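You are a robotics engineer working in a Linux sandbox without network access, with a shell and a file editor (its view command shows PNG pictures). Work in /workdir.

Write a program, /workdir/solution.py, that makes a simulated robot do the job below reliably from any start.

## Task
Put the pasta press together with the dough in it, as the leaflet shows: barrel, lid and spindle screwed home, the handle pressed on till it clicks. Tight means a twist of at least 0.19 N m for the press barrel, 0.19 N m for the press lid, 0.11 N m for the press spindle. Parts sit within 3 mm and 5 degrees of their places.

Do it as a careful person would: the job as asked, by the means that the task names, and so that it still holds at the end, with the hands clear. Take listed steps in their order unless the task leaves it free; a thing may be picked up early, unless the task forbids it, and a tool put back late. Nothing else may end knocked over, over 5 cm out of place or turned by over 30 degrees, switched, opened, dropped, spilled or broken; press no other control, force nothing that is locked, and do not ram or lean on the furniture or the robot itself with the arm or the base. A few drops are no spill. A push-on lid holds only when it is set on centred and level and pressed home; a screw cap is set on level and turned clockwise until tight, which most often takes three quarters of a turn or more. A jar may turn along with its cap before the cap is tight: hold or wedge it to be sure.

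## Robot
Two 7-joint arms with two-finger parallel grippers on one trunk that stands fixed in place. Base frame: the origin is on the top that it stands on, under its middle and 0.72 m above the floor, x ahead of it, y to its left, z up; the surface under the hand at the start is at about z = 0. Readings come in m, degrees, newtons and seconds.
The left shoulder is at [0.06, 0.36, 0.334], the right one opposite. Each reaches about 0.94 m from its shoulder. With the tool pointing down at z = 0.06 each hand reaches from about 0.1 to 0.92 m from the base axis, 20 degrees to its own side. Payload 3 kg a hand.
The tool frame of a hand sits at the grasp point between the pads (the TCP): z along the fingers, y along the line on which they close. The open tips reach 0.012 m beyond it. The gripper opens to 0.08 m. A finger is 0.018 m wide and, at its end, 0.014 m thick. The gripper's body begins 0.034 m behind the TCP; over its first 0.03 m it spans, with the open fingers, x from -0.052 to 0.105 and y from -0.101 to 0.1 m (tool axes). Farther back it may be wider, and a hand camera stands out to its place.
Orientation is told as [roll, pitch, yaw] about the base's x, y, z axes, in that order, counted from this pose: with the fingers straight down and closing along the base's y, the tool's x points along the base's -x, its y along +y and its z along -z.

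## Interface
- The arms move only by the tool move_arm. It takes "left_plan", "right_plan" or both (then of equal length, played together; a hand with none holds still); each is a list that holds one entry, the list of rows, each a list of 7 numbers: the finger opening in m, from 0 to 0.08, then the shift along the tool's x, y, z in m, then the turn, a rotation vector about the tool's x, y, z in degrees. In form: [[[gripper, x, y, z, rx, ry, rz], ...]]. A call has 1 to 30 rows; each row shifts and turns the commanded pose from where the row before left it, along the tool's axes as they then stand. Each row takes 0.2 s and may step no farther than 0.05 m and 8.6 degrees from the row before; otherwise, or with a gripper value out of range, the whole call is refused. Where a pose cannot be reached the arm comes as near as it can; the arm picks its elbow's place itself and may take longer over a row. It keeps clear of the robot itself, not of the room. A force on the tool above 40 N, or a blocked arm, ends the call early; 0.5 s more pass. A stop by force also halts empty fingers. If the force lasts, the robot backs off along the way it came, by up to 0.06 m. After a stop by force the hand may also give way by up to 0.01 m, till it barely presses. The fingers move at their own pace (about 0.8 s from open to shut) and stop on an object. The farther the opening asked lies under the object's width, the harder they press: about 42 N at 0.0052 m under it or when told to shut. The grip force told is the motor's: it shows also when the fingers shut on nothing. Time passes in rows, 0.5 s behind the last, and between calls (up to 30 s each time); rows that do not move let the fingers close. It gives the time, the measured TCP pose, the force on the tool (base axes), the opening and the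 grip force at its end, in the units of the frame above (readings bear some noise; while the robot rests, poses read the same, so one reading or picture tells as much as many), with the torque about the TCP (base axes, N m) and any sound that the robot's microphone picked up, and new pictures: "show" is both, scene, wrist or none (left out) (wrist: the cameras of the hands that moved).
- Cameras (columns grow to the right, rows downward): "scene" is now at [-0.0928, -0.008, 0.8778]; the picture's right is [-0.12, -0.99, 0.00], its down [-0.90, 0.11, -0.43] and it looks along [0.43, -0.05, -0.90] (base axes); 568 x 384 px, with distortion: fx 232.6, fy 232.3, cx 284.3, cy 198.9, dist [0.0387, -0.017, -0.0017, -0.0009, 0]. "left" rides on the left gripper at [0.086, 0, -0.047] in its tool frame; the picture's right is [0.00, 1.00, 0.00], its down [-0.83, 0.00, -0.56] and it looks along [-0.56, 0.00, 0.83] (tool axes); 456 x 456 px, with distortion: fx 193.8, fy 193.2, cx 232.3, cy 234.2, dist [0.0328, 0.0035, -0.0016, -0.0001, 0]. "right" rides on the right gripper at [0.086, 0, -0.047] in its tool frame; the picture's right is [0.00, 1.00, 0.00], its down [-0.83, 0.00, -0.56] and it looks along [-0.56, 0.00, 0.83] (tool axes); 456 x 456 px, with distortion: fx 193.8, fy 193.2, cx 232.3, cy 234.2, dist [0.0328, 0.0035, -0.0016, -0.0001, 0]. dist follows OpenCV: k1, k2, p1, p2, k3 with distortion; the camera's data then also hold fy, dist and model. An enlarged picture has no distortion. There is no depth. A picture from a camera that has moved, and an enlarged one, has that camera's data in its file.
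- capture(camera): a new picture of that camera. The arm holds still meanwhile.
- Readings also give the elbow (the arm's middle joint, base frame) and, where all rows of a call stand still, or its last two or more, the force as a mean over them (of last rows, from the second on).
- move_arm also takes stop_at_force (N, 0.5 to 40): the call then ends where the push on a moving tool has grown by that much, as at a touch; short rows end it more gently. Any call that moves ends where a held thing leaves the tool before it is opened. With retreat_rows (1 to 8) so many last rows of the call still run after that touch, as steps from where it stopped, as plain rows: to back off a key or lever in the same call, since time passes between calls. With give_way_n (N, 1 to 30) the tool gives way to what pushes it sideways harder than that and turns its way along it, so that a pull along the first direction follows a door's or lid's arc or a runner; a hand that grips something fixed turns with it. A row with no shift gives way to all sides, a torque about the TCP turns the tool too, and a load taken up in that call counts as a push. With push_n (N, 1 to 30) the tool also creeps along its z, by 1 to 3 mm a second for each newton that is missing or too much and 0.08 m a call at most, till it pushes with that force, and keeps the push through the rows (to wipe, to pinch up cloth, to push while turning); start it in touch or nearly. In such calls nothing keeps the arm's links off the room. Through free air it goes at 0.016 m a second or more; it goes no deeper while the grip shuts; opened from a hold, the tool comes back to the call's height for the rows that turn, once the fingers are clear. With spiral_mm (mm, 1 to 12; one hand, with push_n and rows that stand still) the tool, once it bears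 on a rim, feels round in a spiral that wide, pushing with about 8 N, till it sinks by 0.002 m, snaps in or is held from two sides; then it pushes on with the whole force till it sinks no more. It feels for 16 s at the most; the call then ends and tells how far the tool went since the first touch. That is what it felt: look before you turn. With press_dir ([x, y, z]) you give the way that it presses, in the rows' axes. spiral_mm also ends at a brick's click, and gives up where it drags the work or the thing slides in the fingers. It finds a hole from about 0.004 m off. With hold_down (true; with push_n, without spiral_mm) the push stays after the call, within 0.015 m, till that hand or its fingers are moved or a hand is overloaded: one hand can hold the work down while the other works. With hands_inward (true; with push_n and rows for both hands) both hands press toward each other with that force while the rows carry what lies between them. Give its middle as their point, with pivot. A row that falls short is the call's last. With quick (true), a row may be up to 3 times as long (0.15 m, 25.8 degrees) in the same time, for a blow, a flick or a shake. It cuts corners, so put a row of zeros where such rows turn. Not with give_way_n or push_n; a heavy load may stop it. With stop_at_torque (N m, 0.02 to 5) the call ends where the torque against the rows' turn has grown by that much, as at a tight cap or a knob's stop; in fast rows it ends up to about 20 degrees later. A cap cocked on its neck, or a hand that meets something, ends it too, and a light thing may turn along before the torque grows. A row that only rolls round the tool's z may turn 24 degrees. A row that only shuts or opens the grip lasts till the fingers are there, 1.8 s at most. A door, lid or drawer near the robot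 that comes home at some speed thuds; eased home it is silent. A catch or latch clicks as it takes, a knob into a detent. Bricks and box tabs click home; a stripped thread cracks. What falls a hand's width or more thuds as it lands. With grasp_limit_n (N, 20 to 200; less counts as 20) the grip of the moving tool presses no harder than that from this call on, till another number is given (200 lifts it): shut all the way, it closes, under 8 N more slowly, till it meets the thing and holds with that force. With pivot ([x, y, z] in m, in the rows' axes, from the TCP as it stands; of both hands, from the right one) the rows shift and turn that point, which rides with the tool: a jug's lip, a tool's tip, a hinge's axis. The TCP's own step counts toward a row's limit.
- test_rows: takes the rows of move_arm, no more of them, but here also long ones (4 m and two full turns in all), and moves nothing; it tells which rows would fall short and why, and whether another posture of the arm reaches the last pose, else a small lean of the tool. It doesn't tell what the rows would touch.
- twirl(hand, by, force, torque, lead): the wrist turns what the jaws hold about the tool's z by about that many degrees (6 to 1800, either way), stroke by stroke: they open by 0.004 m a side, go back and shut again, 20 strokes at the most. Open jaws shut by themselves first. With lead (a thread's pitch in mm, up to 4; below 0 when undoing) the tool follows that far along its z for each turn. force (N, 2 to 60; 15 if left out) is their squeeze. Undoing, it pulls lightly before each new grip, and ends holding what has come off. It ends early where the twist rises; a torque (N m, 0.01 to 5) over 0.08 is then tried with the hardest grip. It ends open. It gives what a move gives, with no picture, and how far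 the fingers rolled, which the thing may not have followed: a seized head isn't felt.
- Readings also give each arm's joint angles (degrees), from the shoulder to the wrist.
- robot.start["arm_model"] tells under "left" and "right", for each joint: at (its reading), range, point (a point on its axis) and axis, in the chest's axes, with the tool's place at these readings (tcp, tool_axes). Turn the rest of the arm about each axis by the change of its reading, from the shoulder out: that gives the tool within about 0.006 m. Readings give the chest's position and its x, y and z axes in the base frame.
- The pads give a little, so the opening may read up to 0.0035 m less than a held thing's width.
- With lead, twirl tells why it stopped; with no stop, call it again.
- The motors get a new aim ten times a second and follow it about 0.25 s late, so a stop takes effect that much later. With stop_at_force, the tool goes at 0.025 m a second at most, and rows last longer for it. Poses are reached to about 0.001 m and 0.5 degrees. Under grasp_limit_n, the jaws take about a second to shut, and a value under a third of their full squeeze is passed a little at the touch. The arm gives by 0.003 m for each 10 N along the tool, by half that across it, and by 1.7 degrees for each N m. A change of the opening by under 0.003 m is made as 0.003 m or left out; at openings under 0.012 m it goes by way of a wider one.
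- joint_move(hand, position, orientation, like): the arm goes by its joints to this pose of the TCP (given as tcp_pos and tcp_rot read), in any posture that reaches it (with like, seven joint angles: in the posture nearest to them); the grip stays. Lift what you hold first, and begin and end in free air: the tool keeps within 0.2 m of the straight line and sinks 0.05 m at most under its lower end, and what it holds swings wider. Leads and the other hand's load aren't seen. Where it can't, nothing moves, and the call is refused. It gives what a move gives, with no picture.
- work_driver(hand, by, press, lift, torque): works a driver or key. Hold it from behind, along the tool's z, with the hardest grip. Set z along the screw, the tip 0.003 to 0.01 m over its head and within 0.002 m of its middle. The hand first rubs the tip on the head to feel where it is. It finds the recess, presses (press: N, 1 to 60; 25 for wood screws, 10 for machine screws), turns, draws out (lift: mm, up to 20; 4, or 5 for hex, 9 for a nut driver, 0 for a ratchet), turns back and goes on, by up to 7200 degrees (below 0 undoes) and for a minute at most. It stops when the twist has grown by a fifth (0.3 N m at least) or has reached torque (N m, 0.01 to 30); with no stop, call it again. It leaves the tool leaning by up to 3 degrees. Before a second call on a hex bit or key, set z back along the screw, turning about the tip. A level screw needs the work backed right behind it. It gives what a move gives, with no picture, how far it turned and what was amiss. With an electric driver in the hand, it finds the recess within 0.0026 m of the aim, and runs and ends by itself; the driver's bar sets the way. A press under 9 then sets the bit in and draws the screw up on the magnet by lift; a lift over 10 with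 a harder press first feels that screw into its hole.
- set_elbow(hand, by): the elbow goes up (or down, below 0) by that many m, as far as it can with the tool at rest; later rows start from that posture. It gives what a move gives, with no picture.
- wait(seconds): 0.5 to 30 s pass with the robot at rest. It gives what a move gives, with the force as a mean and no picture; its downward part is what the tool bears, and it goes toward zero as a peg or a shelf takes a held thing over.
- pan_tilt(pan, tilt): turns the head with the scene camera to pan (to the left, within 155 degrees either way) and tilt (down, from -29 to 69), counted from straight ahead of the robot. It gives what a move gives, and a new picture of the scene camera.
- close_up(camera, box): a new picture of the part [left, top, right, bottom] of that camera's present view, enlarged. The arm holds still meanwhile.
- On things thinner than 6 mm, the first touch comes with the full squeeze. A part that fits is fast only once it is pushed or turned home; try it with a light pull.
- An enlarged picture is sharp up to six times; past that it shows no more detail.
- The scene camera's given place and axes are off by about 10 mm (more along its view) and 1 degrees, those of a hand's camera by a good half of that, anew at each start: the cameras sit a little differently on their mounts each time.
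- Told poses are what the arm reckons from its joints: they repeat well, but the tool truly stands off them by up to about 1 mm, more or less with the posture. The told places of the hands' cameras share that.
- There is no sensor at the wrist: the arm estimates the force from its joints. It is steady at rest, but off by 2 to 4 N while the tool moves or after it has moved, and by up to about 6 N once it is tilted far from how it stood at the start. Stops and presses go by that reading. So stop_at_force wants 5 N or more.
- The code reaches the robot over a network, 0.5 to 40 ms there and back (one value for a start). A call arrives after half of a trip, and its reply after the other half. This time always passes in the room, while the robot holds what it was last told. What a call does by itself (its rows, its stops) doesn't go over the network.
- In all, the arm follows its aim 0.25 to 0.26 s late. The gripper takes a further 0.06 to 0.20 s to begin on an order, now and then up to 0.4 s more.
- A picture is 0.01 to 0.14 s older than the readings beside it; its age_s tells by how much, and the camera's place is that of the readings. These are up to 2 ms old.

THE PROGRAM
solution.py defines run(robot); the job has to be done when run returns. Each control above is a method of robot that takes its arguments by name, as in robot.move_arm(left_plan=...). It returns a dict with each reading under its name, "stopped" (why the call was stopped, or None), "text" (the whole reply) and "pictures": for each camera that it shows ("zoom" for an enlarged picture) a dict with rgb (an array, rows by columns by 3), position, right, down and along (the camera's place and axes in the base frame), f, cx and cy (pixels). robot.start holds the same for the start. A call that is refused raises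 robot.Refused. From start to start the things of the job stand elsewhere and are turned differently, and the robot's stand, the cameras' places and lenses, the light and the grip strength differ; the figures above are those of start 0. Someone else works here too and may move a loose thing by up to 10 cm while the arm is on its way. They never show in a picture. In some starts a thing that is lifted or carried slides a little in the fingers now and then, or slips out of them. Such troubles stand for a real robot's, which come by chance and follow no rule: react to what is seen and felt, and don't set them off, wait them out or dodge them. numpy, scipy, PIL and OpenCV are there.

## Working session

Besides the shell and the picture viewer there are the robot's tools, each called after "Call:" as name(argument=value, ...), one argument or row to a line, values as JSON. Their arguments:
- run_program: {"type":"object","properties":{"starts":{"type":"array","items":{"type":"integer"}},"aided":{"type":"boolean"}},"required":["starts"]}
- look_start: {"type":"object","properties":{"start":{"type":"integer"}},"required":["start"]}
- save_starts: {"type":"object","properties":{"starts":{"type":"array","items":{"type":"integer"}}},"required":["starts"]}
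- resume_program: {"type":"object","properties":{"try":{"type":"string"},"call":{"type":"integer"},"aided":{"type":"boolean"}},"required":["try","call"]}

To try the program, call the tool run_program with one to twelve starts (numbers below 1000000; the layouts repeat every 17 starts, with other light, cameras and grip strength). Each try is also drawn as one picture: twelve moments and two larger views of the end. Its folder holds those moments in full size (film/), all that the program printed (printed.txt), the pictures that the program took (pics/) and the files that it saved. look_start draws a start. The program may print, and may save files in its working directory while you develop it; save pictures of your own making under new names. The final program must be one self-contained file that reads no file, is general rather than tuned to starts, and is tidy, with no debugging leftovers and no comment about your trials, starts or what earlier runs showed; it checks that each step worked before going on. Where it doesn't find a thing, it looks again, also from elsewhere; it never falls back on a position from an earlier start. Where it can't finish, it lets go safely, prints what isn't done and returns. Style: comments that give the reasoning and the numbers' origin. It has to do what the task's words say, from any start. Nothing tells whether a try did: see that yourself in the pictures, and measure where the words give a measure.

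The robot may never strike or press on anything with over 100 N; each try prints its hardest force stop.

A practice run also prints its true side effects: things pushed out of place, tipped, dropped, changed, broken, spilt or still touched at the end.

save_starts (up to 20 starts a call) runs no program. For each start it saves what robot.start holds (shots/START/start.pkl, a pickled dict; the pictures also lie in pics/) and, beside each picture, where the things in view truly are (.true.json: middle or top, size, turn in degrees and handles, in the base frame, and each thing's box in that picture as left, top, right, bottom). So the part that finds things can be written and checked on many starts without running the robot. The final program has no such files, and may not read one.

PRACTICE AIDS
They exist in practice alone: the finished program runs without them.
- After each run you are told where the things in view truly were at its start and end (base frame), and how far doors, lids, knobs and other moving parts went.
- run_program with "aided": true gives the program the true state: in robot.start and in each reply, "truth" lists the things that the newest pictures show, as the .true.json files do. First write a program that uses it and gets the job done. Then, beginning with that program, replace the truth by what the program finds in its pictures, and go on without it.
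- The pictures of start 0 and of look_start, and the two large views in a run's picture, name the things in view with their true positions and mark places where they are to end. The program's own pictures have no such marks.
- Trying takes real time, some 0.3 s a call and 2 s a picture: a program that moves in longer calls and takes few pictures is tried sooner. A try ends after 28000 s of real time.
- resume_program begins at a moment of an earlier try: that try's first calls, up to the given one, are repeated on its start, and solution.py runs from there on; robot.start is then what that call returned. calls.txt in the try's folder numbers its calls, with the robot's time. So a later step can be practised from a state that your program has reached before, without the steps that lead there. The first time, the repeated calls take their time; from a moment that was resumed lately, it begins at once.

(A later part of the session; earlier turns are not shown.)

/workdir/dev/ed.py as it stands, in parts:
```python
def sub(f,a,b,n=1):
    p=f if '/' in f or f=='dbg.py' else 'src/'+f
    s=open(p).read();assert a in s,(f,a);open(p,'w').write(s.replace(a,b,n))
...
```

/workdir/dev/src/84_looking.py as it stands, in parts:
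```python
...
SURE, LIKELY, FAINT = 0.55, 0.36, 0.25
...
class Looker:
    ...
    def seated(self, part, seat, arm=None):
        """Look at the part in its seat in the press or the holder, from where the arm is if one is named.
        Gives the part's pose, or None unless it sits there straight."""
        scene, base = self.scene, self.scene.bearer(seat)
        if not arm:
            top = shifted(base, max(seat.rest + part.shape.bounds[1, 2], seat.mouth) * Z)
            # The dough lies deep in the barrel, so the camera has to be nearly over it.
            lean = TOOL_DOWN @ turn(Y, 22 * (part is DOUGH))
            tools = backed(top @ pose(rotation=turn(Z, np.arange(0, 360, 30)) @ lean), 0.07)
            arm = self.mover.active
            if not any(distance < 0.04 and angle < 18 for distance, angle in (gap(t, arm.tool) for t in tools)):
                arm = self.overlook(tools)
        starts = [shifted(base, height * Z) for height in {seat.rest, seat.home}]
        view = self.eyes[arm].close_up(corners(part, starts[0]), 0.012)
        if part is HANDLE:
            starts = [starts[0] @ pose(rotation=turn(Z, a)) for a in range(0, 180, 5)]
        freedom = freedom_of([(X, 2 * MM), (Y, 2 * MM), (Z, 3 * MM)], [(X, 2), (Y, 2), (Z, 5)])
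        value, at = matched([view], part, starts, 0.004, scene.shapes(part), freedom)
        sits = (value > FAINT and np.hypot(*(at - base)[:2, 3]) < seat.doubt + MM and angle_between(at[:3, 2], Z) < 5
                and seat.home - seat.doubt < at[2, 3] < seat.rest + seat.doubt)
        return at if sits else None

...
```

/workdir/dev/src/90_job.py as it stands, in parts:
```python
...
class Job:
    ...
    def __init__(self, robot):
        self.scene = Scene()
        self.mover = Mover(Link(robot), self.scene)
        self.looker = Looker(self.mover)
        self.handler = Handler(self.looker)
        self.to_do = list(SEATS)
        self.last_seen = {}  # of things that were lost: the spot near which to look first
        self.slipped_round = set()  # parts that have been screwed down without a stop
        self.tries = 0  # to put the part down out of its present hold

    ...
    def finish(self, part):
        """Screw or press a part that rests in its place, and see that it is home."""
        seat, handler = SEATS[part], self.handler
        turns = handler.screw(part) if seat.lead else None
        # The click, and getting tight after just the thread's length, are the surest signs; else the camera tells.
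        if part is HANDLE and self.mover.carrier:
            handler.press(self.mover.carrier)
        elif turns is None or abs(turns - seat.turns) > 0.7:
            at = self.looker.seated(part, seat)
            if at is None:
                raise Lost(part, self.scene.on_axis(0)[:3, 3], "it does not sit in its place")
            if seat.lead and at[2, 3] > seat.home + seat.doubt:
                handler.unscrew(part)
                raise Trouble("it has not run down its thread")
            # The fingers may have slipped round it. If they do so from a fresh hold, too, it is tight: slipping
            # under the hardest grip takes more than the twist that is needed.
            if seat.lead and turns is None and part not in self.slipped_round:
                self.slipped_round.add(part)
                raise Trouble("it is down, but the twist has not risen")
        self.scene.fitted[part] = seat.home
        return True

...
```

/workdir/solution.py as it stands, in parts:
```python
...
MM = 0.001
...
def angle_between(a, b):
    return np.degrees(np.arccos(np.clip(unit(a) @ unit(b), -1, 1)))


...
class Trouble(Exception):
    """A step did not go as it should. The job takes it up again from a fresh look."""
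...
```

```bash
cd /workdir/dev; cat ../runs/055_start11910/printed.txt | head -30; ./lg 55 11910 'twirl|seated|TROUBLE|straddle' 40 | cut -c1-230
```

```text
The press is together.
[185] d012_seated_die w 0.59 at [ 0.4052 -0.0501 0.1016] tilt 0.3 yaw 171 
[302] d027_seated_barrel w 0.66 at [ 0.4068 -0.0518 0.1056] tilt 0.2 yaw 171 
[305] d028_seated_barrel w 0.63 at [ 0.4068 -0.0522 0.1057] tilt 0.1 yaw 171 
[361] d031_seated_barrel w 0.56 at [ 0.4056 -0.051 0.1054] tilt 0.1 yaw 171 
[366] d032_seated_barrel w 0.66 at [ 0.4052 -0.0529 0.1055] tilt 0.2 yaw 171 
[369] d033_seated_barrel w 0.62 at [ 0.4055 -0.0533 0.1059] tilt 0.2 yaw 171 
[436] d045_seated_barrel w 0.59 at [ 0.4056 -0.0506 0.1061] tilt 0.1 yaw 171 
[479] twirl {hand: left, by: 1800, force: 25, lead: 2, torque: 0.37} z 0.1864 F [0.4, 0.1, 0.2] Tz -0.02 w 0.071 grip 0.0 fingers rolled: 313.0 | strokes: 5 | stopped: the twist at the wrist
[492] twirl {hand: left, by: 1800, force: 25, lead: 2, torque: 0.37} z 0.1862 F [0.6, -1.2, 0.4] Tz 0.07 w 0.071 grip 0.2 fingers rolled: 1.0 | strokes: 2 | stopped: the twist at the wrist r
[500] d046_seated_barrel w 0.59 at [ 0.4057 -0.0517 0.1046] tilt 0.1 yaw 171 
[504] d047_seated_barrel w 0.58 at [ 0.4057 -0.0508 0.1041] tilt 0.1 yaw 171 
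[585] twirl {hand: left, by: -1800, force: 25, lead: -2, torque: 1.0} z 0.1904 F [0.2, -0.5, 1.4] Tz 0.02 w 0.0701 grip 0.1 fingers rolled: -950.0 | strokes: 6
[654] twirl {hand: left, by: -1800, force: 25, lead: -2, torque: 1.0} z 0.1947 F [1.3, -1.3, 1.5] Tz -0.02 w 0.0701 grip 0.0 fingers rolled: -720.0 | strokes: 5
[724] twirl {hand: left, by: -1800, force: 25, lead: -2, torque: 1.0} z 0.1976 F [0.5, 0.4, 0.7] Tz 0.02 w 0.0701 grip 0.1 fingers rolled: -720.0 | strokes: 5
[793] twirl {hand: left, by: -1800, force: 25, lead: -2, torque: 1.0} z 0.2014 F [-0.1, -1.2, 0.1] Tz -0.04 w 0.0701 grip 0.1 fingers rolled: -720.0 | strokes: 5
[808] d048_seated_barrel w 0.63 at [ 0.4051 -0.0513 0.1059] tilt 0.2 yaw 171 
[872] twirl {hand: left, by: 1800, force: 25, lead: 2, torque: 0.37} z 0.1844 F [0.0, -0.1, 1.8] Tz -0.13 w 0.071 grip 0.0 fingers rolled: 604.0 | strokes: 6 | stopped: the twist at the wris
[886] twirl {hand: left, by: 1800, force: 25, lead: 2, torque: 0.37} z 0.1842 F [-0.1, 1.2, 0.8] Tz -0.02 w 0.071 grip 0.0 fingers rolled: 15.0 | strokes: 2 | stopped: the twist at the wrist
[892] d049_seated_barrel w 0.53 at [ 0.4054 -0.0504 0.1025] tilt 0.0 yaw 171 
[945] d061_seated_dough w 0.31 at [ 0.405 -0.0489 0.1229] tilt 0.5 yaw 171 
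[993] d073_seated_piston w 0.38 at [ 0.4048 -0.0491 0.1707] tilt 0.6 yaw 171 
[1104] d086_seated_lid w 0.69 at [ 0.4051 -0.0513 0.1915] tilt 0.2 yaw 171 
[1175] twirl {hand: left, by: 1800, force: 25, lead: 2, torque: 0.37} z 0.2024 F [-1.1, -2.2, 0.7] Tz -0.03 w 0.0698 grip 0.0 fingers rolled: 960.0 | strokes: 6
[1233] twirl {hand: left, by: 1800, force: 25, lead: 2, torque: 0.37} z 0.1995 F [1.8, -0.4, 0.2] Tz 0.06 w 0.0698 grip 0.0 fingers rolled: 597.0 | strokes: 6 | stopped: the twist at the wri
[1238] d087_seated_lid w 0.70 at [ 0.4054 -0.051 0.1827] tilt 0.4 yaw 171 
[1396] twirl {hand: right, by: 1800, force: 25, lead: 4, torque: 0.29} z 0.2726 F [-3.1, 1.5, 0.5] Tz -0.18 w 0.041 grip 0.1 fingers rolled: 950.0 | strokes: 6
[1444] twirl {hand: right, by: 1800, force: 25, lead: 4, torque: 0.29} z 0.2675 F [-1.1, 1.4, -1.8] Tz -0.05 w 0.0406 grip 0.1 fingers rolled: 492.0 | strokes: 5 | stopped: the twist at the 
```

```bash
cd /workdir/dev; W=330 ./seg 55 11910 225 500 70 | cut -c1-330
```

```text
[228] d013_locate_barrel w 0.72 at [0.1892 0.1749 0.0275] tilt 92.7 yaw -38 
[231] d014_locate_barrel w 0.68 at [0.189 0.175 0.0277] tilt 92.7 yaw -38 
[236] grip barrel asked 0.0 open 0.0464 N 40.9
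[238] d015_hand_barrel w 0.53 at [0.189 0.1784 0.0637] tilt 94.6 yaw 43 hold p[-13.1 -2.4 47.7] tilt -81.8 w47 open 0.0464 grip 41.2
[238] NEXT barrel merit -0.41 right hold p[-13.1 -2.4 47.7] tilt -81.8 w47 q [ 44. 38. 9. 84. -19. 119. -191.] seat 0.118 [ 0.4046 -0.0505] 
[252] d016_hand_barrel w 0.49 at [ 0.423 -0.0093 0.1807] tilt 20.0 yaw -114 hold p[-13.8 -2.1 43.6] tilt -81.3 w47 open 0.0461 grip 40.2
[252] d017_aim_ring w 0.64 at [ 0.4066 -0.0513 -0.0008] tilt 0.0 yaw 171 
[257] d018_hand_barrel w 0.50 at [ 0.4066 -0.0491 0.1431] tilt 0.4 yaw -113 hold p[-12.4 -1.8 42.5] tilt -81.5 w47 open 0.0461 grip 40.6
[260] d019_hand_barrel w 0.49 at [ 0.4063 -0.0498 0.1218] tilt 1.1 yaw -113 hold p[-12.2 -1.7 42.7] tilt -81.5 w47 open 0.0461 grip 39.9
[264] d020_hand_barrel w 0.51 at [ 0.4059 -0.0506 0.1227] tilt 1.4 yaw -114 hold p[-11.8 -1.5 42.7] tilt -81.1 w47 open 0.0461 grip 40.5
[267] d021_hand_barrel w 0.50 at [ 0.4067 -0.0508 0.122 ] tilt 1.0 yaw -113 hold p[-11.7 -1.5 42.6] tilt -80.8 w47 open 0.0461 grip 40.5
[269] {saf: 6} z 0.155 F [1.9, 1.8, -3.3] Tz -0.24 w 0.0461 grip 40.3  touch
[270] {saf: 6} z 0.1548 F [1.2, 1.0, -4.5] Tz -0.1 w 0.0461 grip 39.7  touch
[278] {push_n: 8, spiral_mm: 3, press_dir: [0.9871362650729881, -0.0033482989640923333, 0.15984612310531274]} z 0.151 F [0.9, 2.7, -5.4] Tz -0.15 w 0.0461 grip 39.8 the right tool went since the first touch: [0.0002, -0.0027, -0.0037] |  it sank and bears again, or is held from two sides
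[279] {saf: 6} z 0.151 F [1.2, 3.2, -5.5] Tz -0.13 w 0.0461 grip 39.9  touch
[279] lowered [ 0.1 -2.4 3.1] F [ 1.2 3.2 -5.5]
[279] >>> barrel: the barrel does not go in
[280] {saf: 12} z 0.1515 F [2.2, 0.9, -5.2] Tz -0.42 w 0.0461 grip 39.6  touch
[280] NEXT barrel merit -0.32 right hold p[-11.7 -1.5 42.6] tilt -80.8 w47 q [ 28. 38. 34. 92. -35. 117. -191.] seat 0.118 [ 0.4046 -0.0505] 
[281] d022_hand_barrel w 0.56 at [ 0.41 -0.0083 0.1731] tilt 14.0 yaw -99 hold p[-10.2 -0.6 45.9] tilt -74.8 w47 open 0.0458 grip 39.4
[281] d023_aim_ring w 0.52 at [ 0.4067 -0.0478 0.0002] tilt 0.0 yaw 171 
[286] d024_hand_barrel w 0.62 at [ 0.4073 -0.0479 0.1429] tilt 0.3 yaw -99 hold p[-9.7 -0.4 46.4] tilt -74.5 w47 open 0.0458 grip 39.4
[289] d025_hand_barrel w 0.63 at [ 0.4056 -0.0479 0.123 ] tilt 0.2 yaw -99 hold p[-9. -0.1 46.8] tilt -74.4 w47 open 0.0458 grip 39.0
[291] d026_hand_barrel w 0.63 at [ 0.4068 -0.0478 0.1231] tilt 0.2 yaw -99 hold p[-8.9 -0.1 46.8] tilt -74.4 w47 open 0.0458 grip 39.4
[293] {saf: 6} z 0.1557 F [0.4, 2.2, -3.7] Tz -0.18 w 0.0458 grip 38.7  touch
[294] {saf: 6} z 0.156 F [1.4, -0.4, -4.8] Tz -0.34 w 0.0458 grip 39.5  touch
[294] lowered [ 0. -0.4 2.9] F [ 1.4 -0.4 -4.8]
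[302] d027_seated_barrel w 0.66 at [ 0.4068 -0.0518 0.1056] tilt 0.2 yaw 171 
[302] SCREWED barrel None
[302] >>> barrel: the barrel does not sit straight
[305] d028_seated_barrel w 0.63 at [ 0.4068 -0.0522 0.1057] tilt 0.1 yaw 171 
[316] barrel [ 0.4049 -0.0522 0.1527] tilt 0 
[316] FIRST barrel merit -0.53 right hold p[-1.4 0. 79.4] tilt -45.0 w47 q [ 33. 27. 1. 96. 13. 100. -164.] seat None 
[339] d029_locate_barrel w 0.55 at [ 0.3843 -0.0613 0.1009] tilt 1.3 yaw -0 
[345] d030_locate_barrel w 0.65 at [ 0.4065 -0.0511 0.1051] tilt 0.2 yaw 0 
[353] grip barrel asked 0.0 open 0.0461 N 40.5
[355] {} z 0.225 F [0.6, 0.7, 0.1] Tz -0.04 w 0.0275 grip 0.1  the held thing left the tool
[355] >>> barrel: the barrel has slipped out of the fingers
[361] d031_seated_barrel w 0.56 at [ 0.4056 -0.051 0.1054] tilt 0.1 yaw 171 
[366] d032_seated_barrel w 0.66 at [ 0.4052 -0.0529 0.1055] tilt 0.2 yaw 171 
[366] SCREWED barrel None
[366] >>> barrel: the barrel does not sit straight
[369] d033_seated_barrel w 0.62 at [ 0.4055 -0.0533 0.1059] tilt 0.2 yaw 171 
[378] barrel [ 0.4043 -0.0546 0.1535] tilt 0 
[378] FIRST barrel merit -0.69 left hold p[-1.1 0. 80.6] tilt -35.0 w47 q [ 48. 34. 2. 81. 2. 100. -176.] seat None 
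[402] d034_locate_barrel w 0.55 at [ 0.3907 -0.041 0.1024] tilt 1.5 yaw 0 
[408] d035_locate_barrel w 0.65 at [ 0.4052 -0.0517 0.1057] tilt 0.0 yaw -0 
[412] grip barrel asked 0.0 open 0.0467 N 41.2
[414] d036_hand_barrel w 0.66 at [ 0.4055 -0.052 0.1449] tilt 1.2 yaw 135 hold p[-1.8 0.2 81.5] tilt -35.9 w47 open 0.0467 grip 40.5
[414] NEXT barrel merit -0.36 left hold p[-1.8 0.2 81.5] tilt -35.9 w47 q [ 40. 29. 9. 89. 2. 98. -170.] seat 0.118 [ 0.4067 -0.0478] 
[415] d037_hand_barrel w 0.67 at [ 0.4202 -0.0588 0.1671] tilt 0.3 yaw 141 hold p[-1.7 0.2 81.5] tilt -35.8 w47 open 0.0467 grip 41.2
[415] d038_aim_ring w 0.48 at [ 0.4054 -0.0516 -0.0002] tilt 0.0 yaw 171 
[419] d039_hand_barrel w 0.66 at [ 0.4055 -0.0516 0.1427] tilt 0.5 yaw 141 hold p[-1.8 0.1 81.5] tilt -35.9 w47 open 0.0467 grip 40.9
[419] d040_aim_ring w 0.52 at [ 0.4053 -0.0516 -0.0002] tilt 0.0 yaw 171 
[423] d041_hand_barrel w 0.63 at [ 0.4055 -0.0517 0.1231] tilt 0.1 yaw 141 hold p[-2. 0.1 81.5] tilt -36.1 w47 open 0.0467 grip 40.6
[423] d042_aim_ring w 0.59 at [ 0.4062 -0.0522 0.0011] tilt 0.0 yaw 171 
[425] d043_hand_barrel w 0.64 at [ 0.4065 -0.0521 0.1241] tilt 0.1 yaw 141 hold p[-2. 0.1 81.5] tilt -36.1 w47 open 0.0467 grip 40.8
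[425] d044_aim_ring w 0.59 at [ 0.4062 -0.0522 0.0009] tilt 0.0 yaw 171 
[428] {saf: 6} z 0.1872 F [-2.1, 2.9, -4.1] Tz 0.17 w 0.0467 grip 41.7  touch
[429] {saf: 6} z 0.1872 F [-2.4, 3.1, -4.2] Tz 0.16 w 0.0467 grip 40.8  touch
[429] lowered [-1.5 1. -1.2] F [-2.4 3.1 -4.2]
[436] d045_seated_barrel w 0.59 at [ 0.4056 -0.0506 0.1061] tilt 0.1 yaw 171 
[479] twirl {hand: left, by: 1800, force: 25, lead: 2, torque: 0.37} z 0.1864 F [0.4, 0.1, 0.2] Tz -0.02 w 0.071 grip 0.0 fingers rolled: 313.0 | strokes: 5 | stopped: the twist at the wrist rose to the torque asked for
[492] twirl {hand: left, by: 1800, force: 25, lead: 2, torque: 0.37} z 0.1862 F [0.6, -1.2, 0.4] Tz 0.07 w 0.071 grip 0.2 fingers rolled: 1.0 | strokes: 2 | stopped: the twist at the wrist rose to the torque asked for
[495] SCREWED barrel 0.8722222222222222
[500] d046_seated_barrel w 0.59 at [ 0.4057 -0.0517 0.1046] tilt 0.1 yaw 171 
```

```bash
cd /workdir/dev; cat > /tmp/p_fin.py <<'EOF'
from ed import sub
sub('src/90_job.py', """            # The fingers may have slipped round it. If they do so from a fresh hold, too, it is tight: slipping
            # under the hardest grip takes more than the twist that is needed.
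            if seat.lead and turns is None and part not in self.slipped_round:
                self.slipped_round.add(part)
                raise Trouble("it is down, but the twist has not risen")
""", """            # The fingers may have slipped round it, or the twist may have risen too soon, so it is tried from a
            # fresh hold. If that slips, too, it is tight: slipping takes more than the twist that is needed.
            if seat.lead and (turns or 0) < seat.turns and part not in self.held_anew:
                self.held_anew.add(part)
                raise Trouble("it seems down, but the twist has not risen at the thread's end")
""")
sub('src/90_job.py', "self.slipped_round = set()  # parts that have been screwed down without a stop",
    "self.held_anew = set()  # parts whose tightening has been repeated")
sub('src/84_looking.py', """        sits = (value > FAINT and np.hypot(*(at - base)[:2, 3]) < seat.doubt + MM and angle_between(at[:3, 2], Z) < 5
""", """        aside = 8 * MM if value > SURE else seat.doubt + MM  # a clear fit counts for more than the base's known place
        sits = (value > FAINT and np.hypot(*(at - base)[:2, 3]) < aside and angle_between(at[:3, 2], Z) < 5
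""")
EOF
cat ed.py; PYTHONPATH=. python3 /tmp/p_fin.py; grep -n "slipped_round" -r src dbg.py; cat build.sh; ./build.sh; awk 'length>120' ../solution.py | head; python3 -m pyflakes ../solution.py 2>&1 | head; wc -l ../solution.py; tail -15 ../solution.py
```

```text
def sub(f,a,b,n=1):
    p=f if '/' in f or f=='dbg.py' else 'src/'+f
    s=open(p).read();assert a in s,(f,a);open(p,'w').write(s.replace(a,b,n))
def cut(f,a,b,new):
    p=f if '/' in f or f=='dbg.py' else 'src/'+f
    s=open(p).read();i=s.index(a);j=s.index(b,i) if b else len(s);open(p,'w').write(s[:i]+new+s[j:])
#!/bin/bash
cd /workdir/dev
python3 - "$@" <<'PY'
import glob,sys
files=sorted(glob.glob('src/*.py'))+sys.argv[1:]
open('../solution.py','w').write('\n\n\n'.join(open(f).read().strip('\n') for f in files)+'\n')
PY
python3 -m pyflakes ../solution.py 2>/dev/null; python3 -c "import runpy;runpy.run_path('../solution.py')"
python3.13: No module named pyflakes
2543 ../solution.py
                if arm.held:  # no bare place was within reach: it goes onto what lies below
                    self.handler.feel(arm, shifted(arm.tool, -arm.tool[2, 3] * Z), 4 * MM)
                    self.handler.let_go(arm)
                self.mover.park(arm)


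def run(robot):
    job = Job(robot)
    try:
        job.work()
    except (Trouble, Hopeless) as why:
        print(f"Stopped: {why}.")
    finally:
        job.leave()
        print("Not done: " + ", ".join(part.name for part in job.to_do) if job.to_do else "The press is together.")
```

```bash
cd /workdir; grep -nEi "trial|tried|earlier|practice|truth|debug|TODO|open\(|pickle|imwrite|imread|start[ _]?[0-9]" solution.py | cut -c1-170; grep -n "print(" solution.py; cp solution.py /tmp/final_a.py
```

```text
325:            # The odd postures are tried only where the plain ones are cramped.
607:        """Which of the points does the shape hide from the eye? Each line of sight is tried
1179:    ridged shape is tried nearer and farther, with its head in the same place in the picture."""
1237:    """The best fit that starts from one of the poses, as (worth, pose). Each is tried up to
1243:    tried = [(outline_scores(view, part.shape, aside @ at, slack, others), at) for at in poses]
1244:    tried.sort(key=lambda t: -t[0].max())
1245:    fits = [refine(views, part.shape, aside[s.argmax()] @ at, freedom, 3 * slack, others) for s, at in tried[:keep]]
1433:    hand, nod, tried = hand_shape(hold.width), np.sign(-over[2, 0]), []
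1443:        tried.append((seen.mean() * (1 if steep(apply(tool, CAMERA) - seat.mouth * Z) else 0.3), tool))
1444:        if tried[-1][0] > 0.85:
1446:    return inverse(over) @ max(tried, key=lambda t: t[0])[1]
1578:        # After a failure, chance is added to the merits so that something else is tried.
1730:        tried = []
1733:            if value < FAINT or len(tried) == 6 or worths.get(part, 0) > value + 0.25:
1735:            if any(np.linalg.norm(spot - s) < 0.025 for s in tried) or scene.crowded(part, at, scene.things(part)):
1737:            tried.append(spot)
1744:        """A close-up of a loose thing that is known roughly; every way of resting is tried anew."""
1928:        nor is a grasp tried again the way in which it went wrong."""
2203:        self.mover.mishaps.append(way[0])  # should the part not follow, another way is tried
2508:            # The fingers may have slipped round it, or the twist may have risen too soon, so it is tried from a
2416:                print(f"{part.name}: {new}")
2540:        print(f"Stopped: {why}.")
2543:        print("Not done: " + ", ".join(part.name for part in job.to_do) if job.to_do else "The press is together.")
```

Call:
run_program(
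  starts=[13601,13602,13604,13605,13606,13607,13608,13609,13610,13611,13614,13616],
)

```text
start 13601: the program ran to its end; ended at 868 s after 453 calls; force stops 0; side effects: none; picture: runs/058_start13601/film.png
truly, at the start (base frame, m): pasta press stand middle [0.413, 0.015, 0.055], turned -175.0 degrees; bronze pasta die middle [0.127, 0.097, 0.008], turned 121.0 degrees; pasta dough middle [0.456, -0.104, 0.025], turned 119.0 degrees; press piston middle [0.102, -0.008, 0.013], turned 5.0 degrees; press barrel middle [0.267, 0.146, 0.026], turned 98.0 degrees; press lid middle [0.233, -0.218, 0.017], turned -118.0 degrees; press spindle middle [0.183, -0.174, 0.011], turned -83.0 degrees; press handle middle [0.132, -0.095, 0.01], turned -169.0 degrees; drip pan middle [0.428, -0.39, 0.013], turned -90.0 degrees; pasta press leaflet middle [0.654, 0.042, 0.118], turned -90.0 degrees; notched rail middle [0.322, -0.39, 0.036], turned -90.0 degrees; spindle holder middle [0.36, -0.18, 0.018], turned -90.0 degrees; notched rail middle [0.267, -0.39, 0.036], turned -90.0 degrees; dough board middle [0.42, 0.16, 0.005], turned -86.0 degrees; rack handle middle [0.209, -0.33, 0.045], turned 0.0 degrees; rail holder middle [0.265, -0.39, 0.01], turned -90.0 degrees
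truly, at the end (base frame, m): pasta press stand middle [0.413, 0.015, 0.055], turned -175.0 degrees; press barrel middle [0.413, 0.015, 0.148], turned -69.0 degrees; press lid middle [0.413, 0.015, 0.201], turned -108.0 degrees; press spindle middle [0.413, 0.015, 0.241], turned 88.0 degrees; press handle middle [0.413, 0.015, 0.286], turned -2.0 degrees
The press is together.

start 13602: the program ran to its end; ended at 813 s after 425 calls; force stops 0; side effects: none; picture: runs/058_start13602/film.png
truly, at the start (base frame, m): pasta press stand middle [0.385, -0.088, 0.055], turned -3.0 degrees; bronze pasta die middle [0.247, -0.211, 0.008], turned 175.0 degrees; pasta dough middle [0.272, 0.025, 0.025], turned 173.0 degrees; press piston middle [0.161, -0.266, 0.013], turned -140.0 degrees; press barrel middle [0.182, -0.027, 0.026], turned 180.0 degrees; press lid middle [0.258, -0.29, 0.017], turned -119.0 degrees; press spindle middle [0.425, -0.228, 0.01], turned 174.0 degrees; press handle middle [0.1, -0.173, 0.01], turned 18.0 degrees; dough board middle [0.42, 0.06, 0.005], turned -86.0 degrees; pasta press leaflet middle [0.635, -0.105, 0.118], turned -87.0 degrees; drying rod middle [0.345, 0.169, 0.017], turned -90.0 degrees; drying rod middle [0.35, 0.209, 0.017], turned -90.0 degrees; drip pan middle [0.428, -0.49, 0.013], turned -90.0 degrees; drying rod middle [0.348, 0.249, 0.017], turned -90.0 degrees; spindle holder middle [0.36, -0.28, 0.018], turned -90.0 degrees; drying rod middle [0.355, 0.289, 0.017], turned -90.0 degrees
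truly, at the end (base frame, m): pasta press stand middle [0.385, -0.088, 0.055], turned -4.0 degrees; press barrel middle [0.385, -0.088, 0.148], turned 83.0 degrees; press lid middle [0.385, -0.088, 0.201], turned -64.0 degrees; press spindle middle [0.385, -0.088, 0.241], turned -58.0 degrees; press handle middle [0.385, -0.088, 0.286], turned 124.0 degrees
The press is together.

start 13604: the program ran to its end; ended at 954 s after 490 calls; force stops 0; side effects: none; picture: runs/058_start13604/film.png
truly, at the start (base frame, m): pasta press stand middle [0.315, 0.084, 0.055], turned -90.0 degrees; bronze pasta die middle [0.191, 0.17, 0.008], turned 145.0 degrees; pasta dough middle [0.473, 0.118, 0.025], turned 101.0 degrees; press piston middle [0.449, -0.029, 0.013], turned 153.0 degrees; press barrel middle [0.143, 0.071, 0.026], turned 123.0 degrees; press lid middle [0.265, 0.278, 0.017], turned -47.0 degrees; press spindle middle [0.471, -0.112, 0.011], turned 49.0 degrees; press handle middle [0.231, -0.092, 0.01], turned -61.0 degrees; pasta press leaflet middle [0.657, 0.092, 0.118], turned -91.0 degrees; dough board middle [0.42, 0.26, 0.005], turned -86.0 degrees; drying rod middle [0.345, 0.369, 0.017], turned -90.0 degrees; drying rod middle [0.35, 0.409, 0.017], turned -90.0 degrees; drying rod middle [0.348, 0.449, 0.017], turned -90.0 degrees; drying rod middle [0.355, 0.489, 0.017], turned -90.0 degrees; drip pan middle [0.428, -0.29, 0.013], turned -90.0 degrees; rod rest middle [0.35, 0.488, 0.01], turned -90.0 degrees
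truly, at the end (base frame, m): pasta press stand middle [0.315, 0.084, 0.055], turned -91.0 degrees; bronze pasta die middle [0.315, 0.085, 0.11], turned 132.0 degrees; pasta dough middle [0.315, 0.083, 0.143], turned 116.0 degrees; press piston middle [0.315, 0.084, 0.181], turned 153.0 degrees; press barrel middle [0.315, 0.084, 0.148], turned -7.0 degrees; press lid middle [0.315, 0.084, 0.201], turned -47.0 degrees; press spindle middle [0.315, 0.084, 0.241], turned -88.0 degrees; press handle middle [0.315, 0.084, 0.286], turned -88.0 degrees
die: the die is not where it was
The press is together.

start 13605: the program ran to its end; ended at 893 s after 487 calls; force stops 0; side effects: none; picture: runs/058_start13605/film.png
truly, at the start (base frame, m): pasta press stand middle [0.401, -0.011, 0.055], turned -153.0 degrees; bronze pasta die middle [0.172, 0.139, 0.008], turned -144.0 degrees; pasta dough middle [0.302, 0.203, 0.025], turned -61.0 degrees; press piston middle [0.135, -0.092, 0.013], turned 92.0 degrees; press barrel middle [0.159, 0.02, 0.026], turned 1.0 degrees; press lid middle [0.063, -0.133, 0.017], turned -94.0 degrees; press spindle middle [0.256, 0.092, 0.011], turned 142.0 degrees; press handle middle [0.25, -0.063, 0.01], turned 93.0 degrees; pasta press leaflet middle [0.647, 0.005, 0.118], turned -91.0 degrees; drying rod middle [0.35, 0.309, 0.017], turned -90.0 degrees; drying rod middle [0.348, 0.349, 0.017], turned -90.0 degrees; drying rod middle [0.345, 0.269, 0.017], turned -90.0 degrees; drying rod middle [0.355, 0.389, 0.017], turned -90.0 degrees; rod rest middle [0.35, 0.388, 0.01], turned -90.0 degrees; drying rod middle [0.351, 0.429, 0.017], turned -90.0 degrees; spindle holder middle [0.36, -0.18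, 0.018], turned -90.0 degrees
truly, at the end (base frame, m): pasta press stand middle [0.401, -0.011, 0.055], turned -153.0 degrees; bronze pasta die middle [0.401, -0.011, 0.11], turned 109.0 degrees; pasta dough middle [0.4, -0.01, 0.143], turned -64.0 degrees; press barrel middle [0.401, -0.011, 0.148], turned -33.0 degrees; press lid middle [0.401, -0.011, 0.201], turned -133.0 degrees; press spindle middle [0.401, -0.011, 0.241], turned 10.0 degrees; press handle middle [0.401, -0.011, 0.286], turned -173.0 degrees
lid: the lid has slipped out of the fingers
The press is together.

start 13606: the program ran to its end; ended at 1450 s after 757 calls; force stops 25, the hardest at 116 N; side effects: none; picture: runs/058_start13606/film.png
truly, at the start (base frame, m): pasta press stand middle [0.407, -0.504, 0.055], turned 7.0 degrees; bronze pasta die middle [0.196, -0.362, 0.008], turned -153.0 degrees; pasta dough middle [0.406, -0.378, 0.017], turned -150.0 degrees; press piston middle [0.267, -0.59, 0.013], turned -103.0 degrees; press barrel middle [0.192, -0.278, 0.026], turned 176.0 degrees; press lid middle [0.281, -0.669, 0.017], turned 103.0 degrees; press spindle middle [0.169, -0.625, 0.01], turned -110.0 degrees; press handle middle [0.188, -0.486, 0.01], turned 170.0 degrees; rack handle middle [0.209, -0.78, 0.045], turned 0.0 degrees; rack handle middle [0.209, -0.9, 0.045], turned 0.0 degrees; drying rod middle [0.355, -0.061, 0.017], turned -90.0 degrees; drying rod middle [0.348, -0.101, 0.017], turned -90.0 degrees; drying rod middle [0.351, -0.021, 0.017], turned -90.0 degrees; drying rod middle [0.35, -0.141, 0.017], turned -90.0 degrees; rod rest middle [0.35, -0.062, 0.01], turned -90.0 degrees; drying rod middle [0.345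, -0.181, 0.017], turned -90.0 degrees
truly, at the end (base frame, m): pasta press stand middle [0.407, -0.504, 0.055], turned 6.0 degrees; press barrel middle [0.407, -0.504, 0.148], turned -68.0 degrees; press lid middle [0.407, -0.504, 0.201], turned 135.0 degrees; press spindle middle [0.407, -0.504, 0.241], turned -82.0 degrees; press handle middle [0.407, -0.504, 0.286], turned 8.0 degrees
 after the stop); the commanded pose is now the measured one
die: the left arm was stopped: stopped (left hand): the force on the tool passed its limit at 47 N (the readings are from after the stop); the commanded pose is now the measured one
die: the left arm was stopped: stopped (left hand): the force on the tool passed its limit at 54 N (the readings are from after the stop); the commanded pose is now the measured one
die: the left arm was stopped: stopped (left hand): the force on the tool passed its limit at 49 N (the readings are from after the stop); the commanded pose is now the measured one
die: the left arm was stopped: stopped (left hand): the force on the tool passed its limit at 70 N (the readings are from after the stop); the commanded pose is now the measured one
die: the left arm was stopped: stopped (left hand): the force on the tool passed its limit at 50 N (the readings are from after the stop); the commanded pose is now the measured one
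die: the left arm was stopped: stopped (left hand): the force on the tool passed its limit at 48 N (the readings are from after the stop); the commanded pose is now the measured one
die: the left arm was stopped: stopped (left hand): the force on the tool passed its limit at 46 N (the readings are from after the stop); the commanded pose is now the measured one
die: the left arm was stopped: stopped (left hand): the force on the tool passed its limit at 50 N (the readings are from after the stop); the commanded pose is now the measured one
die: the left arm was stopped: stopped (left hand): the force on the tool passed its limit at 47 N (the readings are from after the stop); the commanded pose is now the measured one
die: the left arm was stopped: stopped (left hand): the force on the tool passed its limit at 49 N (the readings are from after the stop); the commanded pose is now the measured one
die: the left arm was stopped: stopped (left hand): the force on the tool passed its limit at 46 N (the readings are from after the stop); the commanded pose is now the measured one
die: the left arm was stopped: stopped (left hand): the force on the tool passed its limit at 60 N (the readings are from after the stop); the commanded pose is now the measured one
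die: the left arm was stopped: stopped (left hand): the force on the tool passed its limit at 69 N (the readings are from after the stop); the commanded pose is now the measured one
handle: the handle has slipped out of the fingers
The press is together.

start 13607: the program ran to its end; ended at 972 s after 529 calls; force stops 0; side effects: none; picture: runs/058_start13607/film.png
truly, at the start (base frame, m): pasta press stand middle [0.36, -0.01, 0.055], turned -90.0 degrees; bronze pasta die middle [0.061, 0.075, 0.008], turned 148.0 degrees; pasta dough middle [0.483, 0.108, 0.017], turned 13.0 degrees; press piston middle [0.209, 0.131, 0.013], turned 161.0 degrees; press barrel middle [0.169, -0.063, 0.026], turned -56.0 degrees; press lid middle [0.247, -0.199, 0.017], turned -6.0 degrees; press spindle middle [0.483, -0.019, 0.011], turned 163.0 degrees; press handle middle [0.321, 0.173, 0.01], turned -129.0 degrees; spindle holder middle [0.36, -0.18, 0.018], turned -90.0 degrees; drip pan middle [0.428, -0.39, 0.013], turned -90.0 degrees; pasta press leaflet middle [0.652, 0.074, 0.118], turned -88.0 degrees; notched rail middle [0.322, -0.39, 0.036], turned -90.0 degrees; dough board middle [0.435, 0.187, 0.005], turned -77.0 degrees; drying rod middle [0.345, 0.269, 0.017], turned -90.0 degrees; notched rail middle [0.267, -0.39, 0.036], turned -90.0 degrees; rack handle middle [0.209, -0.33, 0.045], turned 0.0 degrees
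truly, at the end (base frame, m): pasta press stand middle [0.357, -0.011, 0.055], turned -93.0 degrees; bronze pasta die middle [0.357, -0.011, 0.11], turned -42.0 degrees; pasta dough middle [0.359, -0.01, 0.143], turned 135.0 degrees; press piston middle [0.357, -0.011, 0.181], turned 134.0 degrees; press barrel middle [0.357, -0.011, 0.148], turned -18.0 degrees; press lid middle [0.357, -0.011, 0.201], turned 10.0 degrees; press spindle middle [0.357, -0.011, 0.241], turned -2.0 degrees; press handle middle [0.357, -0.011, 0.286], turned 177.0 degrees
die: the die has slipped out of the fingers
die: the die is not where it was
The press is together.

start 13608: the program ran to its end; ended at 1070 s after 538 calls; force stops 0; side effects: none; picture: runs/058_start13608/film.png
truly, at the start (base frame, m): pasta press stand middle [0.36, -0.085, 0.055], turned 180.0 degrees; bronze pasta die middle [0.304, 0.069, 0.008], turned -113.0 degrees; pasta dough middle [0.433, -0.201, 0.025], turned -29.0 degrees; press piston middle [0.178, 0.096, 0.013], turned 12.0 degrees; press barrel middle [0.144, 0.006, 0.026], turned -163.0 degrees; press lid middle [0.261, -0.306, 0.017], turned -29.0 degrees; press spindle middle [0.077, -0.122, 0.01], turned 157.0 degrees; press handle middle [0.187, -0.183, 0.01], turned -178.0 degrees; pasta press leaflet middle [0.609, -0.138, 0.118], turned -91.0 degrees; notched rail middle [0.322, -0.49, 0.036], turned -90.0 degrees; drip pan middle [0.428, -0.49, 0.013], turned -90.0 degrees; notched rail middle [0.267, -0.49, 0.036], turned -90.0 degrees; rail holder middle [0.265, -0.49, 0.01], turned -90.0 degrees; dough board middle [0.42, 0.06, 0.005], turned -86.0 degrees; spindle holder middle [0.36, -0.28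, 0.018], turned -90.0 degrees
truly, at the end (base frame, m): pasta press stand middle [0.36, -0.085, 0.055], turned 179.0 degrees; bronze pasta die middle [0.36, -0.085, 0.11], turned -143.0 degrees; press piston middle [0.359, -0.085, 0.181], turned -63.0 degrees; press barrel middle [0.36, -0.085, 0.148], turned 92.0 degrees; press lid middle [0.36, -0.085, 0.201], turned -136.0 degrees; press spindle middle [0.36, -0.085, 0.241], turned -83.0 degrees; press handle middle [0.36, -0.085, 0.286], turned 97.0 degrees
The press is together.

start 13609: the program ran to its end; ended at 892 s after 476 calls; force stops 0; side effects: none; picture: runs/058_start13609/film.png
truly, at the start (base frame, m): pasta press stand middle [0.355, -0.122, 0.055], turned -97.0 degrees; bronze pasta die middle [0.116, -0.082, 0.008], turned 179.0 degrees; pasta dough middle [0.504, 0.034, 0.021], turned 79.0 degrees; press piston middle [0.28, 0.048, 0.013], turned 179.0 degrees; press barrel middle [0.189, 0.063, 0.026], turned -3.0 degrees; press lid middle [0.167, -0.241, 0.017], turned -64.0 degrees; press spindle middle [0.226, -0.061, 0.01], turned -148.0 degrees; press handle middle [0.48, -0.131, 0.01], turned -96.0 degrees; pasta press leaflet middle [0.641, -0.155, 0.118], turned -91.0 degrees; dough board middle [0.418, 0.03, 0.005], turned -94.0 degrees; spindle holder middle [0.36, -0.28, 0.018], turned -90.0 degrees; drying rod middle [0.345, 0.169, 0.017], turned -90.0 degrees; drying rod middle [0.35, 0.209, 0.017], turned -90.0 degrees; drying rod middle [0.348, 0.249, 0.017], turned -90.0 degrees; drying rod middle [0.355, 0.289, 0.017], turned -90.0 degrees; rod rest middle [0.35, 0.288, 0.01], turned -90.0 degrees
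truly, at the end (base frame, m): pasta press stand middle [0.355, -0.122, 0.055], turned -98.0 degrees; pasta dough middle [0.356, -0.119, 0.143], turned 144.0 degrees; press barrel middle [0.355, -0.122, 0.148], turned 36.0 degrees; press lid middle [0.355, -0.122, 0.201], turned -162.0 degrees; press spindle middle [0.355, -0.122, 0.241], turned -62.0 degrees; press handle middle [0.355, -0.122, 0.286], turned -60.0 degrees
The press is together.

start 13610: the program ran to its end; ended at 981 s after 483 calls; force stops 0; side effects: none; picture: runs/058_start13610/film.png
truly, at the start (base frame, m): pasta press stand middle [0.406, -0.051, 0.055], turned -8.0 degrees; bronze pasta die middle [0.205, -0.112, 0.008], turned 55.0 degrees; pasta dough middle [0.141, -0.063, 0.025], turned -74.0 degrees; press piston middle [0.291, 0.192, 0.013], turned 112.0 degrees; press barrel middle [0.15, 0.203, 0.026], turned 144.0 degrees; press lid middle [0.185, -0.219, 0.017], turned 76.0 degrees; press spindle middle [0.284, -0.214, 0.011], turned -22.0 degrees; press handle middle [0.203, 0.079, 0.01], turned 151.0 degrees; pasta press leaflet middle [0.654, -0.004, 0.118], turned -91.0 degrees; dough board middle [0.42, 0.16, 0.005], turned -86.0 degrees; drying rod middle [0.345, 0.269, 0.017], turned -90.0 degrees; drying rod middle [0.35, 0.309, 0.017], turned -90.0 degrees; drip pan middle [0.428, -0.39, 0.013], turned -90.0 degrees; drying rod middle [0.348, 0.349, 0.017], turned -90.0 degrees; notched rail middle [0.322, -0.39, 0.036], turned -90.0 degrees; drying rod middle [0.355, 0.389, 0.017], turned -90.0 degrees
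truly, at the end (base frame, m): pasta press stand middle [0.407, -0.053, 0.055], turned -10.0 degrees; press piston middle [0.407, -0.053, 0.181], turned 179.0 degrees; press barrel middle [0.407, -0.053, 0.148], turned 61.0 degrees; press lid middle [0.407, -0.053, 0.201], turned -36.0 degrees; press spindle middle [0.407, -0.053, 0.241], turned 49.0 degrees; press handle middle [0.407, -0.053, 0.286], turned 46.0 degrees
The press is together.

start 13611: the program ran to its end; ended at 970 s after 525 calls; force stops 0; side effects: none; picture: runs/058_start13611/film.png
truly, at the start (base frame, m): pasta press stand middle [0.41, -0.016, 0.055], turned 17.0 degrees; bronze pasta die middle [0.311, 0.132, 0.008], turned 132.0 degrees; pasta dough middle [0.385, 0.212, 0.025], turned -48.0 degrees; press piston middle [0.185, 0.216, 0.013], turned -79.0 degrees; press barrel middle [0.224, 0.106, 0.026], turned -102.0 degrees; press lid middle [0.173, -0.083, 0.017], turned 135.0 degrees; press spindle middle [0.192, -0.179, 0.011], turned 78.0 degrees; press handle middle [0.268, -0.034, 0.01], turned 86.0 degrees; pasta press leaflet middle [0.651, 0.002, 0.118], turned -89.0 degrees; spindle holder middle [0.36, -0.18, 0.018], turned -90.0 degrees; window handle middle [0.829, -0.194, 0.607], turned to 0.0 degrees (shut 0.0, open 90.0); drip pan middle [0.428, -0.39, 0.013], turned -90.0 degrees; drying rod middle [0.355, 0.389, 0.017], turned -90.0 degrees; drying rod middle [0.348, 0.349, 0.017], turned -90.0 degrees; drying rod middle [0.35, 0.309, 0.017], turned -90.0 degrees; drying rod middle [0.351, 0.429, 0.017], turned -90.0 degrees
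truly, at the end (base frame, m): pasta press stand middle [0.41, -0.016, 0.055], turned 16.0 degrees; bronze pasta die middle [0.409, -0.016, 0.11], turned 103.0 degrees; pasta dough middle [0.408, -0.015, 0.143], turned -45.0 degrees; press piston middle [0.41, -0.015, 0.181], turned 27.0 degrees; press barrel middle [0.41, -0.016, 0.148], turned 1.0 degrees; press lid middle [0.41, -0.016, 0.201], turned 165.0 degrees; press spindle middle [0.41, -0.016, 0.241], turned -64.0 degrees; press handle middle [0.41, -0.016, 0.286], turned 116.0 degrees
truly, parts that move: window handle turns from 0 (shut) to 90 (open) degrees: 0 at the start, 0 to 0 on the way, 0 at the end
The press is together.

start 13614: the program ran to its end; ended at 960 s after 493 calls; force stops 0; side effects: none; picture: runs/058_start13614/film.png
truly, at the start (base frame, m): pasta press stand middle [0.414, 0.008, 0.055], turned -80.0 degrees; bronze pasta die middle [0.28, 0.12, 0.008], turned -169.0 degrees; pasta dough middle [0.219, 0.194, 0.025], turned 19.0 degrees; press piston middle [0.162, 0.133, 0.013], turned -179.0 degrees; press barrel middle [0.136, -0.059, 0.026], turned 88.0 degrees; press lid middle [0.206, -0.219, 0.017], turned -27.0 degrees; press spindle middle [0.459, -0.209, 0.011], turned -168.0 degrees; press handle middle [0.277, -0.018, 0.01], turned -67.0 degrees; pasta press leaflet middle [0.643, 0.096, 0.118], turned -87.0 degrees; drip pan middle [0.428, -0.39, 0.013], turned -90.0 degrees; spindle holder middle [0.36, -0.18, 0.018], turned -90.0 degrees; dough board middle [0.42, 0.16, 0.005], turned -86.0 degrees; notched rail middle [0.322, -0.39, 0.036], turned -90.0 degrees; drying rod middle [0.345, 0.269, 0.017], turned -90.0 degrees
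truly, at the end (base frame, m): pasta press stand middle [0.414, 0.008, 0.055], turned -81.0 degrees; bronze pasta die middle [0.414, 0.007, 0.11], turned -160.0 degrees; pasta dough middle [0.414, 0.006, 0.143], turned 116.0 degrees; press piston middle [0.413, 0.008, 0.181], turned 173.0 degrees; press barrel middle [0.414, 0.008, 0.148], turned 141.0 degrees; press lid middle [0.414, 0.008, 0.201], turned -137.0 degrees; press spindle middle [0.414, 0.008, 0.241], turned -80.0 degrees; press handle middle [0.414, 0.008, 0.286], turned -80.0 degrees
The press is together.

start 13616: the program ran to its end; ended at 1047 s after 551 calls; force stops 0; side effects: none; picture: runs/058_start13616/film.png
truly, at the start (base frame, m): pasta press stand middle [0.362, -0.135, 0.055], turned -16.0 degrees; bronze pasta die middle [0.279, 0.091, 0.008], turned 78.0 degrees; pasta dough middle [0.173, 0.096, 0.025], turned -18.0 degrees; press piston middle [0.143, -0.016, 0.013], turned 68.0 degrees; press barrel middle [0.143, -0.123, 0.026], turned 106.0 degrees; press lid middle [0.139, -0.245, 0.017], turned 36.0 degrees; press spindle middle [0.27, 0.019, 0.011], turned 65.0 degrees; press handle middle [0.215, -0.146, 0.01], turned -87.0 degrees; pasta press leaflet middle [0.612, -0.154, 0.118], turned -87.0 degrees; drip pan middle [0.428, -0.49, 0.013], turned -90.0 degrees; spindle holder middle [0.36, -0.28, 0.018], turned -90.0 degrees; notched rail middle [0.322, -0.49, 0.036], turned -90.0 degrees; dough board middle [0.42, 0.06, 0.005], turned -86.0 degrees; drying rod middle [0.35, 0.209, 0.017], turned -90.0 degrees; drying rod middle [0.345, 0.169, 0.017], turned -90.0 degrees; drying rod middle [0.348, 0.249, 0.017], turned -90.0 degrees
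truly, at the end (base frame, m): pasta press stand middle [0.362, -0.135, 0.055], turned -17.0 degrees; bronze pasta die middle [0.361, -0.135, 0.11], turned 47.0 degrees; pasta dough middle [0.362, -0.138, 0.143], turned -53.0 degrees; press barrel middle [0.362, -0.135, 0.148], turned 58.0 degrees; press lid middle [0.362, -0.135, 0.201], turned 87.0 degrees; press spindle middle [0.362, -0.135, 0.241], turned 3.0 degrees; press handle middle [0.362, -0.135, 0.286], turned 3.0 degrees
truly, parts that move: window sash turns from 0 (shut) to 80 (open) degrees: 0 at the start, 0 to 0 on the way, 0 at the end
The press is together.
```

```bash
cd /workdir/runs/058_start13606; ls | head; cut -c1-170 printed.txt | head -40; wc -l calls.txt; head -c 1500 calls.txt
```

```text
calls.txt
film
film.png
pics
printed.txt
solution.py
die: the left arm finds no way
die: the left arm finds no way
die: the left arm finds no way
die: the left arm was stopped: stopped (left hand): the force on the tool passed its limit at 116 N (the readings are from after the stop); the commanded pose is now the 
die: the left arm was stopped: stopped (left hand): the force on the tool passed its limit at 44 N (the readings are from after the stop); the commanded pose is now the m
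die: the left arm was stopped: stopped (left hand): the force on the tool passed its limit at 40 N (the readings are from after the stop); the commanded pose is now the m
die: the left arm was stopped: stopped (left hand): the force on the tool passed its limit at 45 N (the readings are from after the stop); the commanded pose is now the m
die: the left arm was stopped: stopped (left hand): the force on the tool passed its limit at 48 N (the readings are from after the stop); the commanded pose is now the m
die: the left arm was stopped: stopped (left hand): the force on the tool passed its limit at 49 N (the readings are from after the stop); the commanded pose is now the m
die: the left arm was stopped: stopped (left hand): the force on the tool passed its limit at 48 N (the readings are from after the stop); the commanded pose is now the m
die: the left arm was stopped: stopped (left hand): the force on the tool passed its limit at 52 N (the readings are from after the stop); the commanded pose is now the m
die: the left arm was stopped: stopped (left hand): the force on the tool passed its limit at 47 N (the readings are from after the stop); the commanded pose is now the m
die: the left arm was stopped: stopped (left hand): the force on the tool passed its limit at 48 N (the readings are from after the stop); the commanded pose is now the m
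die: the left arm was stopped: stopped (left hand): the force on the tool passed its limit at 46 N (the readings are from after the stop); the commanded pose is now the m
die: the left arm was stopped: stopped (left hand): the force on the tool passed its limit at 46 N (the readings are from after the stop); the commanded pose is now the m
die: the left arm was stopped: stopped (left hand): the force on the tool passed its limit at 47 N (the readings are from after the stop); the commanded pose is now the m
die: the left arm was stopped: stopped (left hand): the force on the tool passed its limit at 54 N (the readings are from after the stop); the commanded pose is now the m
die: the left arm was stopped: stopped (left hand): the force on the tool passed its limit at 49 N (the readings are from after the stop); the commanded pose is now the m
die: the left arm was stopped: stopped (left hand): the force on the tool passed its limit at 70 N (the readings are from after the stop); the commanded pose is now the m
die: the left arm was stopped: stopped (left hand): the force on the tool passed its limit at 50 N (the readings are from after the stop); the commanded pose is now the m
die: the left arm was stopped: stopped (left hand): the force on the tool passed its limit at 48 N (the readings are from after the stop); the commanded pose is now the m
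die: the left arm was stopped: stopped (left hand): the force on the tool passed its limit at 46 N (the readings are from after the stop); the commanded pose is now the m
die: the left arm was stopped: stopped (left hand): the force on the tool passed its limit at 50 N (the readings are from after the stop); the commanded pose is now the m
die: the left arm was stopped: stopped (left hand): the force on the tool passed its limit at 47 N (the readings are from after the stop); the commanded pose is now the m
die: the left arm was stopped: stopped (left hand): the force on the tool passed its limit at 49 N (the readings are from after the stop); the commanded pose is now the m
die: the left arm was stopped: stopped (left hand): the force on the tool passed its limit at 46 N (the readings are from after the stop); the commanded pose is now the m
die: the left arm was stopped: stopped (left hand): the force on the tool passed its limit at 60 N (the readings are from after the stop); the commanded pose is now the m
die: the left arm was stopped: stopped (left hand): the force on the tool passed its limit at 69 N (the readings are from after the stop); the commanded pose is now the m
handle: the handle has slipped out of the fingers
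The press is together.
742 calls.txt
1 0.0 s capture
2 0.1 s capture
3 0.1 s close_up
4 0.1 s close_up
5 0.5 s close_up
6 0.5 s close_up
7 2.7 s joint_move
8 4.1 s joint_move
9 5.0 s move_arm
10 5.0 s capture
11 6.3 s move_arm
12 6.4 s capture
13 7.7 s move_arm
14 7.7 s capture
15 9.0 s move_arm
16 9.0 s capture
17 10.2 s move_arm
18 10.2 s capture
19 14.2 s close_up
20 15.5 s close_up
21 15.8 s close_up
22 16.2 s close_up
23 16.5 s close_up
24 16.9 s close_up
25 17.3 s close_up
26 26.2 s close_up
27 26.5 s close_up
28 26.9 s close_up
29 34.1 s close_up
30 35.1 s close_up
31 36.4 s close_up
32 36.5 s close_up
33 40.2 s joint_move
34 42.1 s joint_move
35 43.9 s joint_move
36 45.6 s joint_move
37 46.5 s move_arm
38 46.5 s capture
39 47.9 s move_arm
40 47.9 s capture
41 49.2 s move_arm
42 49.2 s capture
43 50.5 s move_arm
44 50.6 s capture
45 51.7 s move_arm
46 51.7 s capture
47 54.6 s close_up
48 55.7 s close_up
49 56.6 s close_up
50 58.2 s close_up
51 59.3 s close_up
52 61.5 s close_up
53 71.0 s close_up
54 71.4 s close_up
55 71.8 s close_up
56 83.8 s close_up
57 88.4 s joint_move
58 90.2 s joint_move
59 92.8 s joint_move
60 92.8 s capture
61 94.2 s move_arm
62 94.2 s capture
63 95.5 s move_arm
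64 95.5 s capture
65 96.9 s move_arm
66 96.9 s capture
67 98.0 s move_arm
68 98.0 s capture
69 98.8 s close_up
70 103.2 s close_up
71 104.3 s close_up
72 105.7 s close_up
73 108.3 s close_up
74 108.7 s close_up
75 113.8 s joint_move
76 115.5 s joint_move
77 117.2 s joint_move
78 117.3 s capture
79 118.6 s move_arm
80 118.6
```

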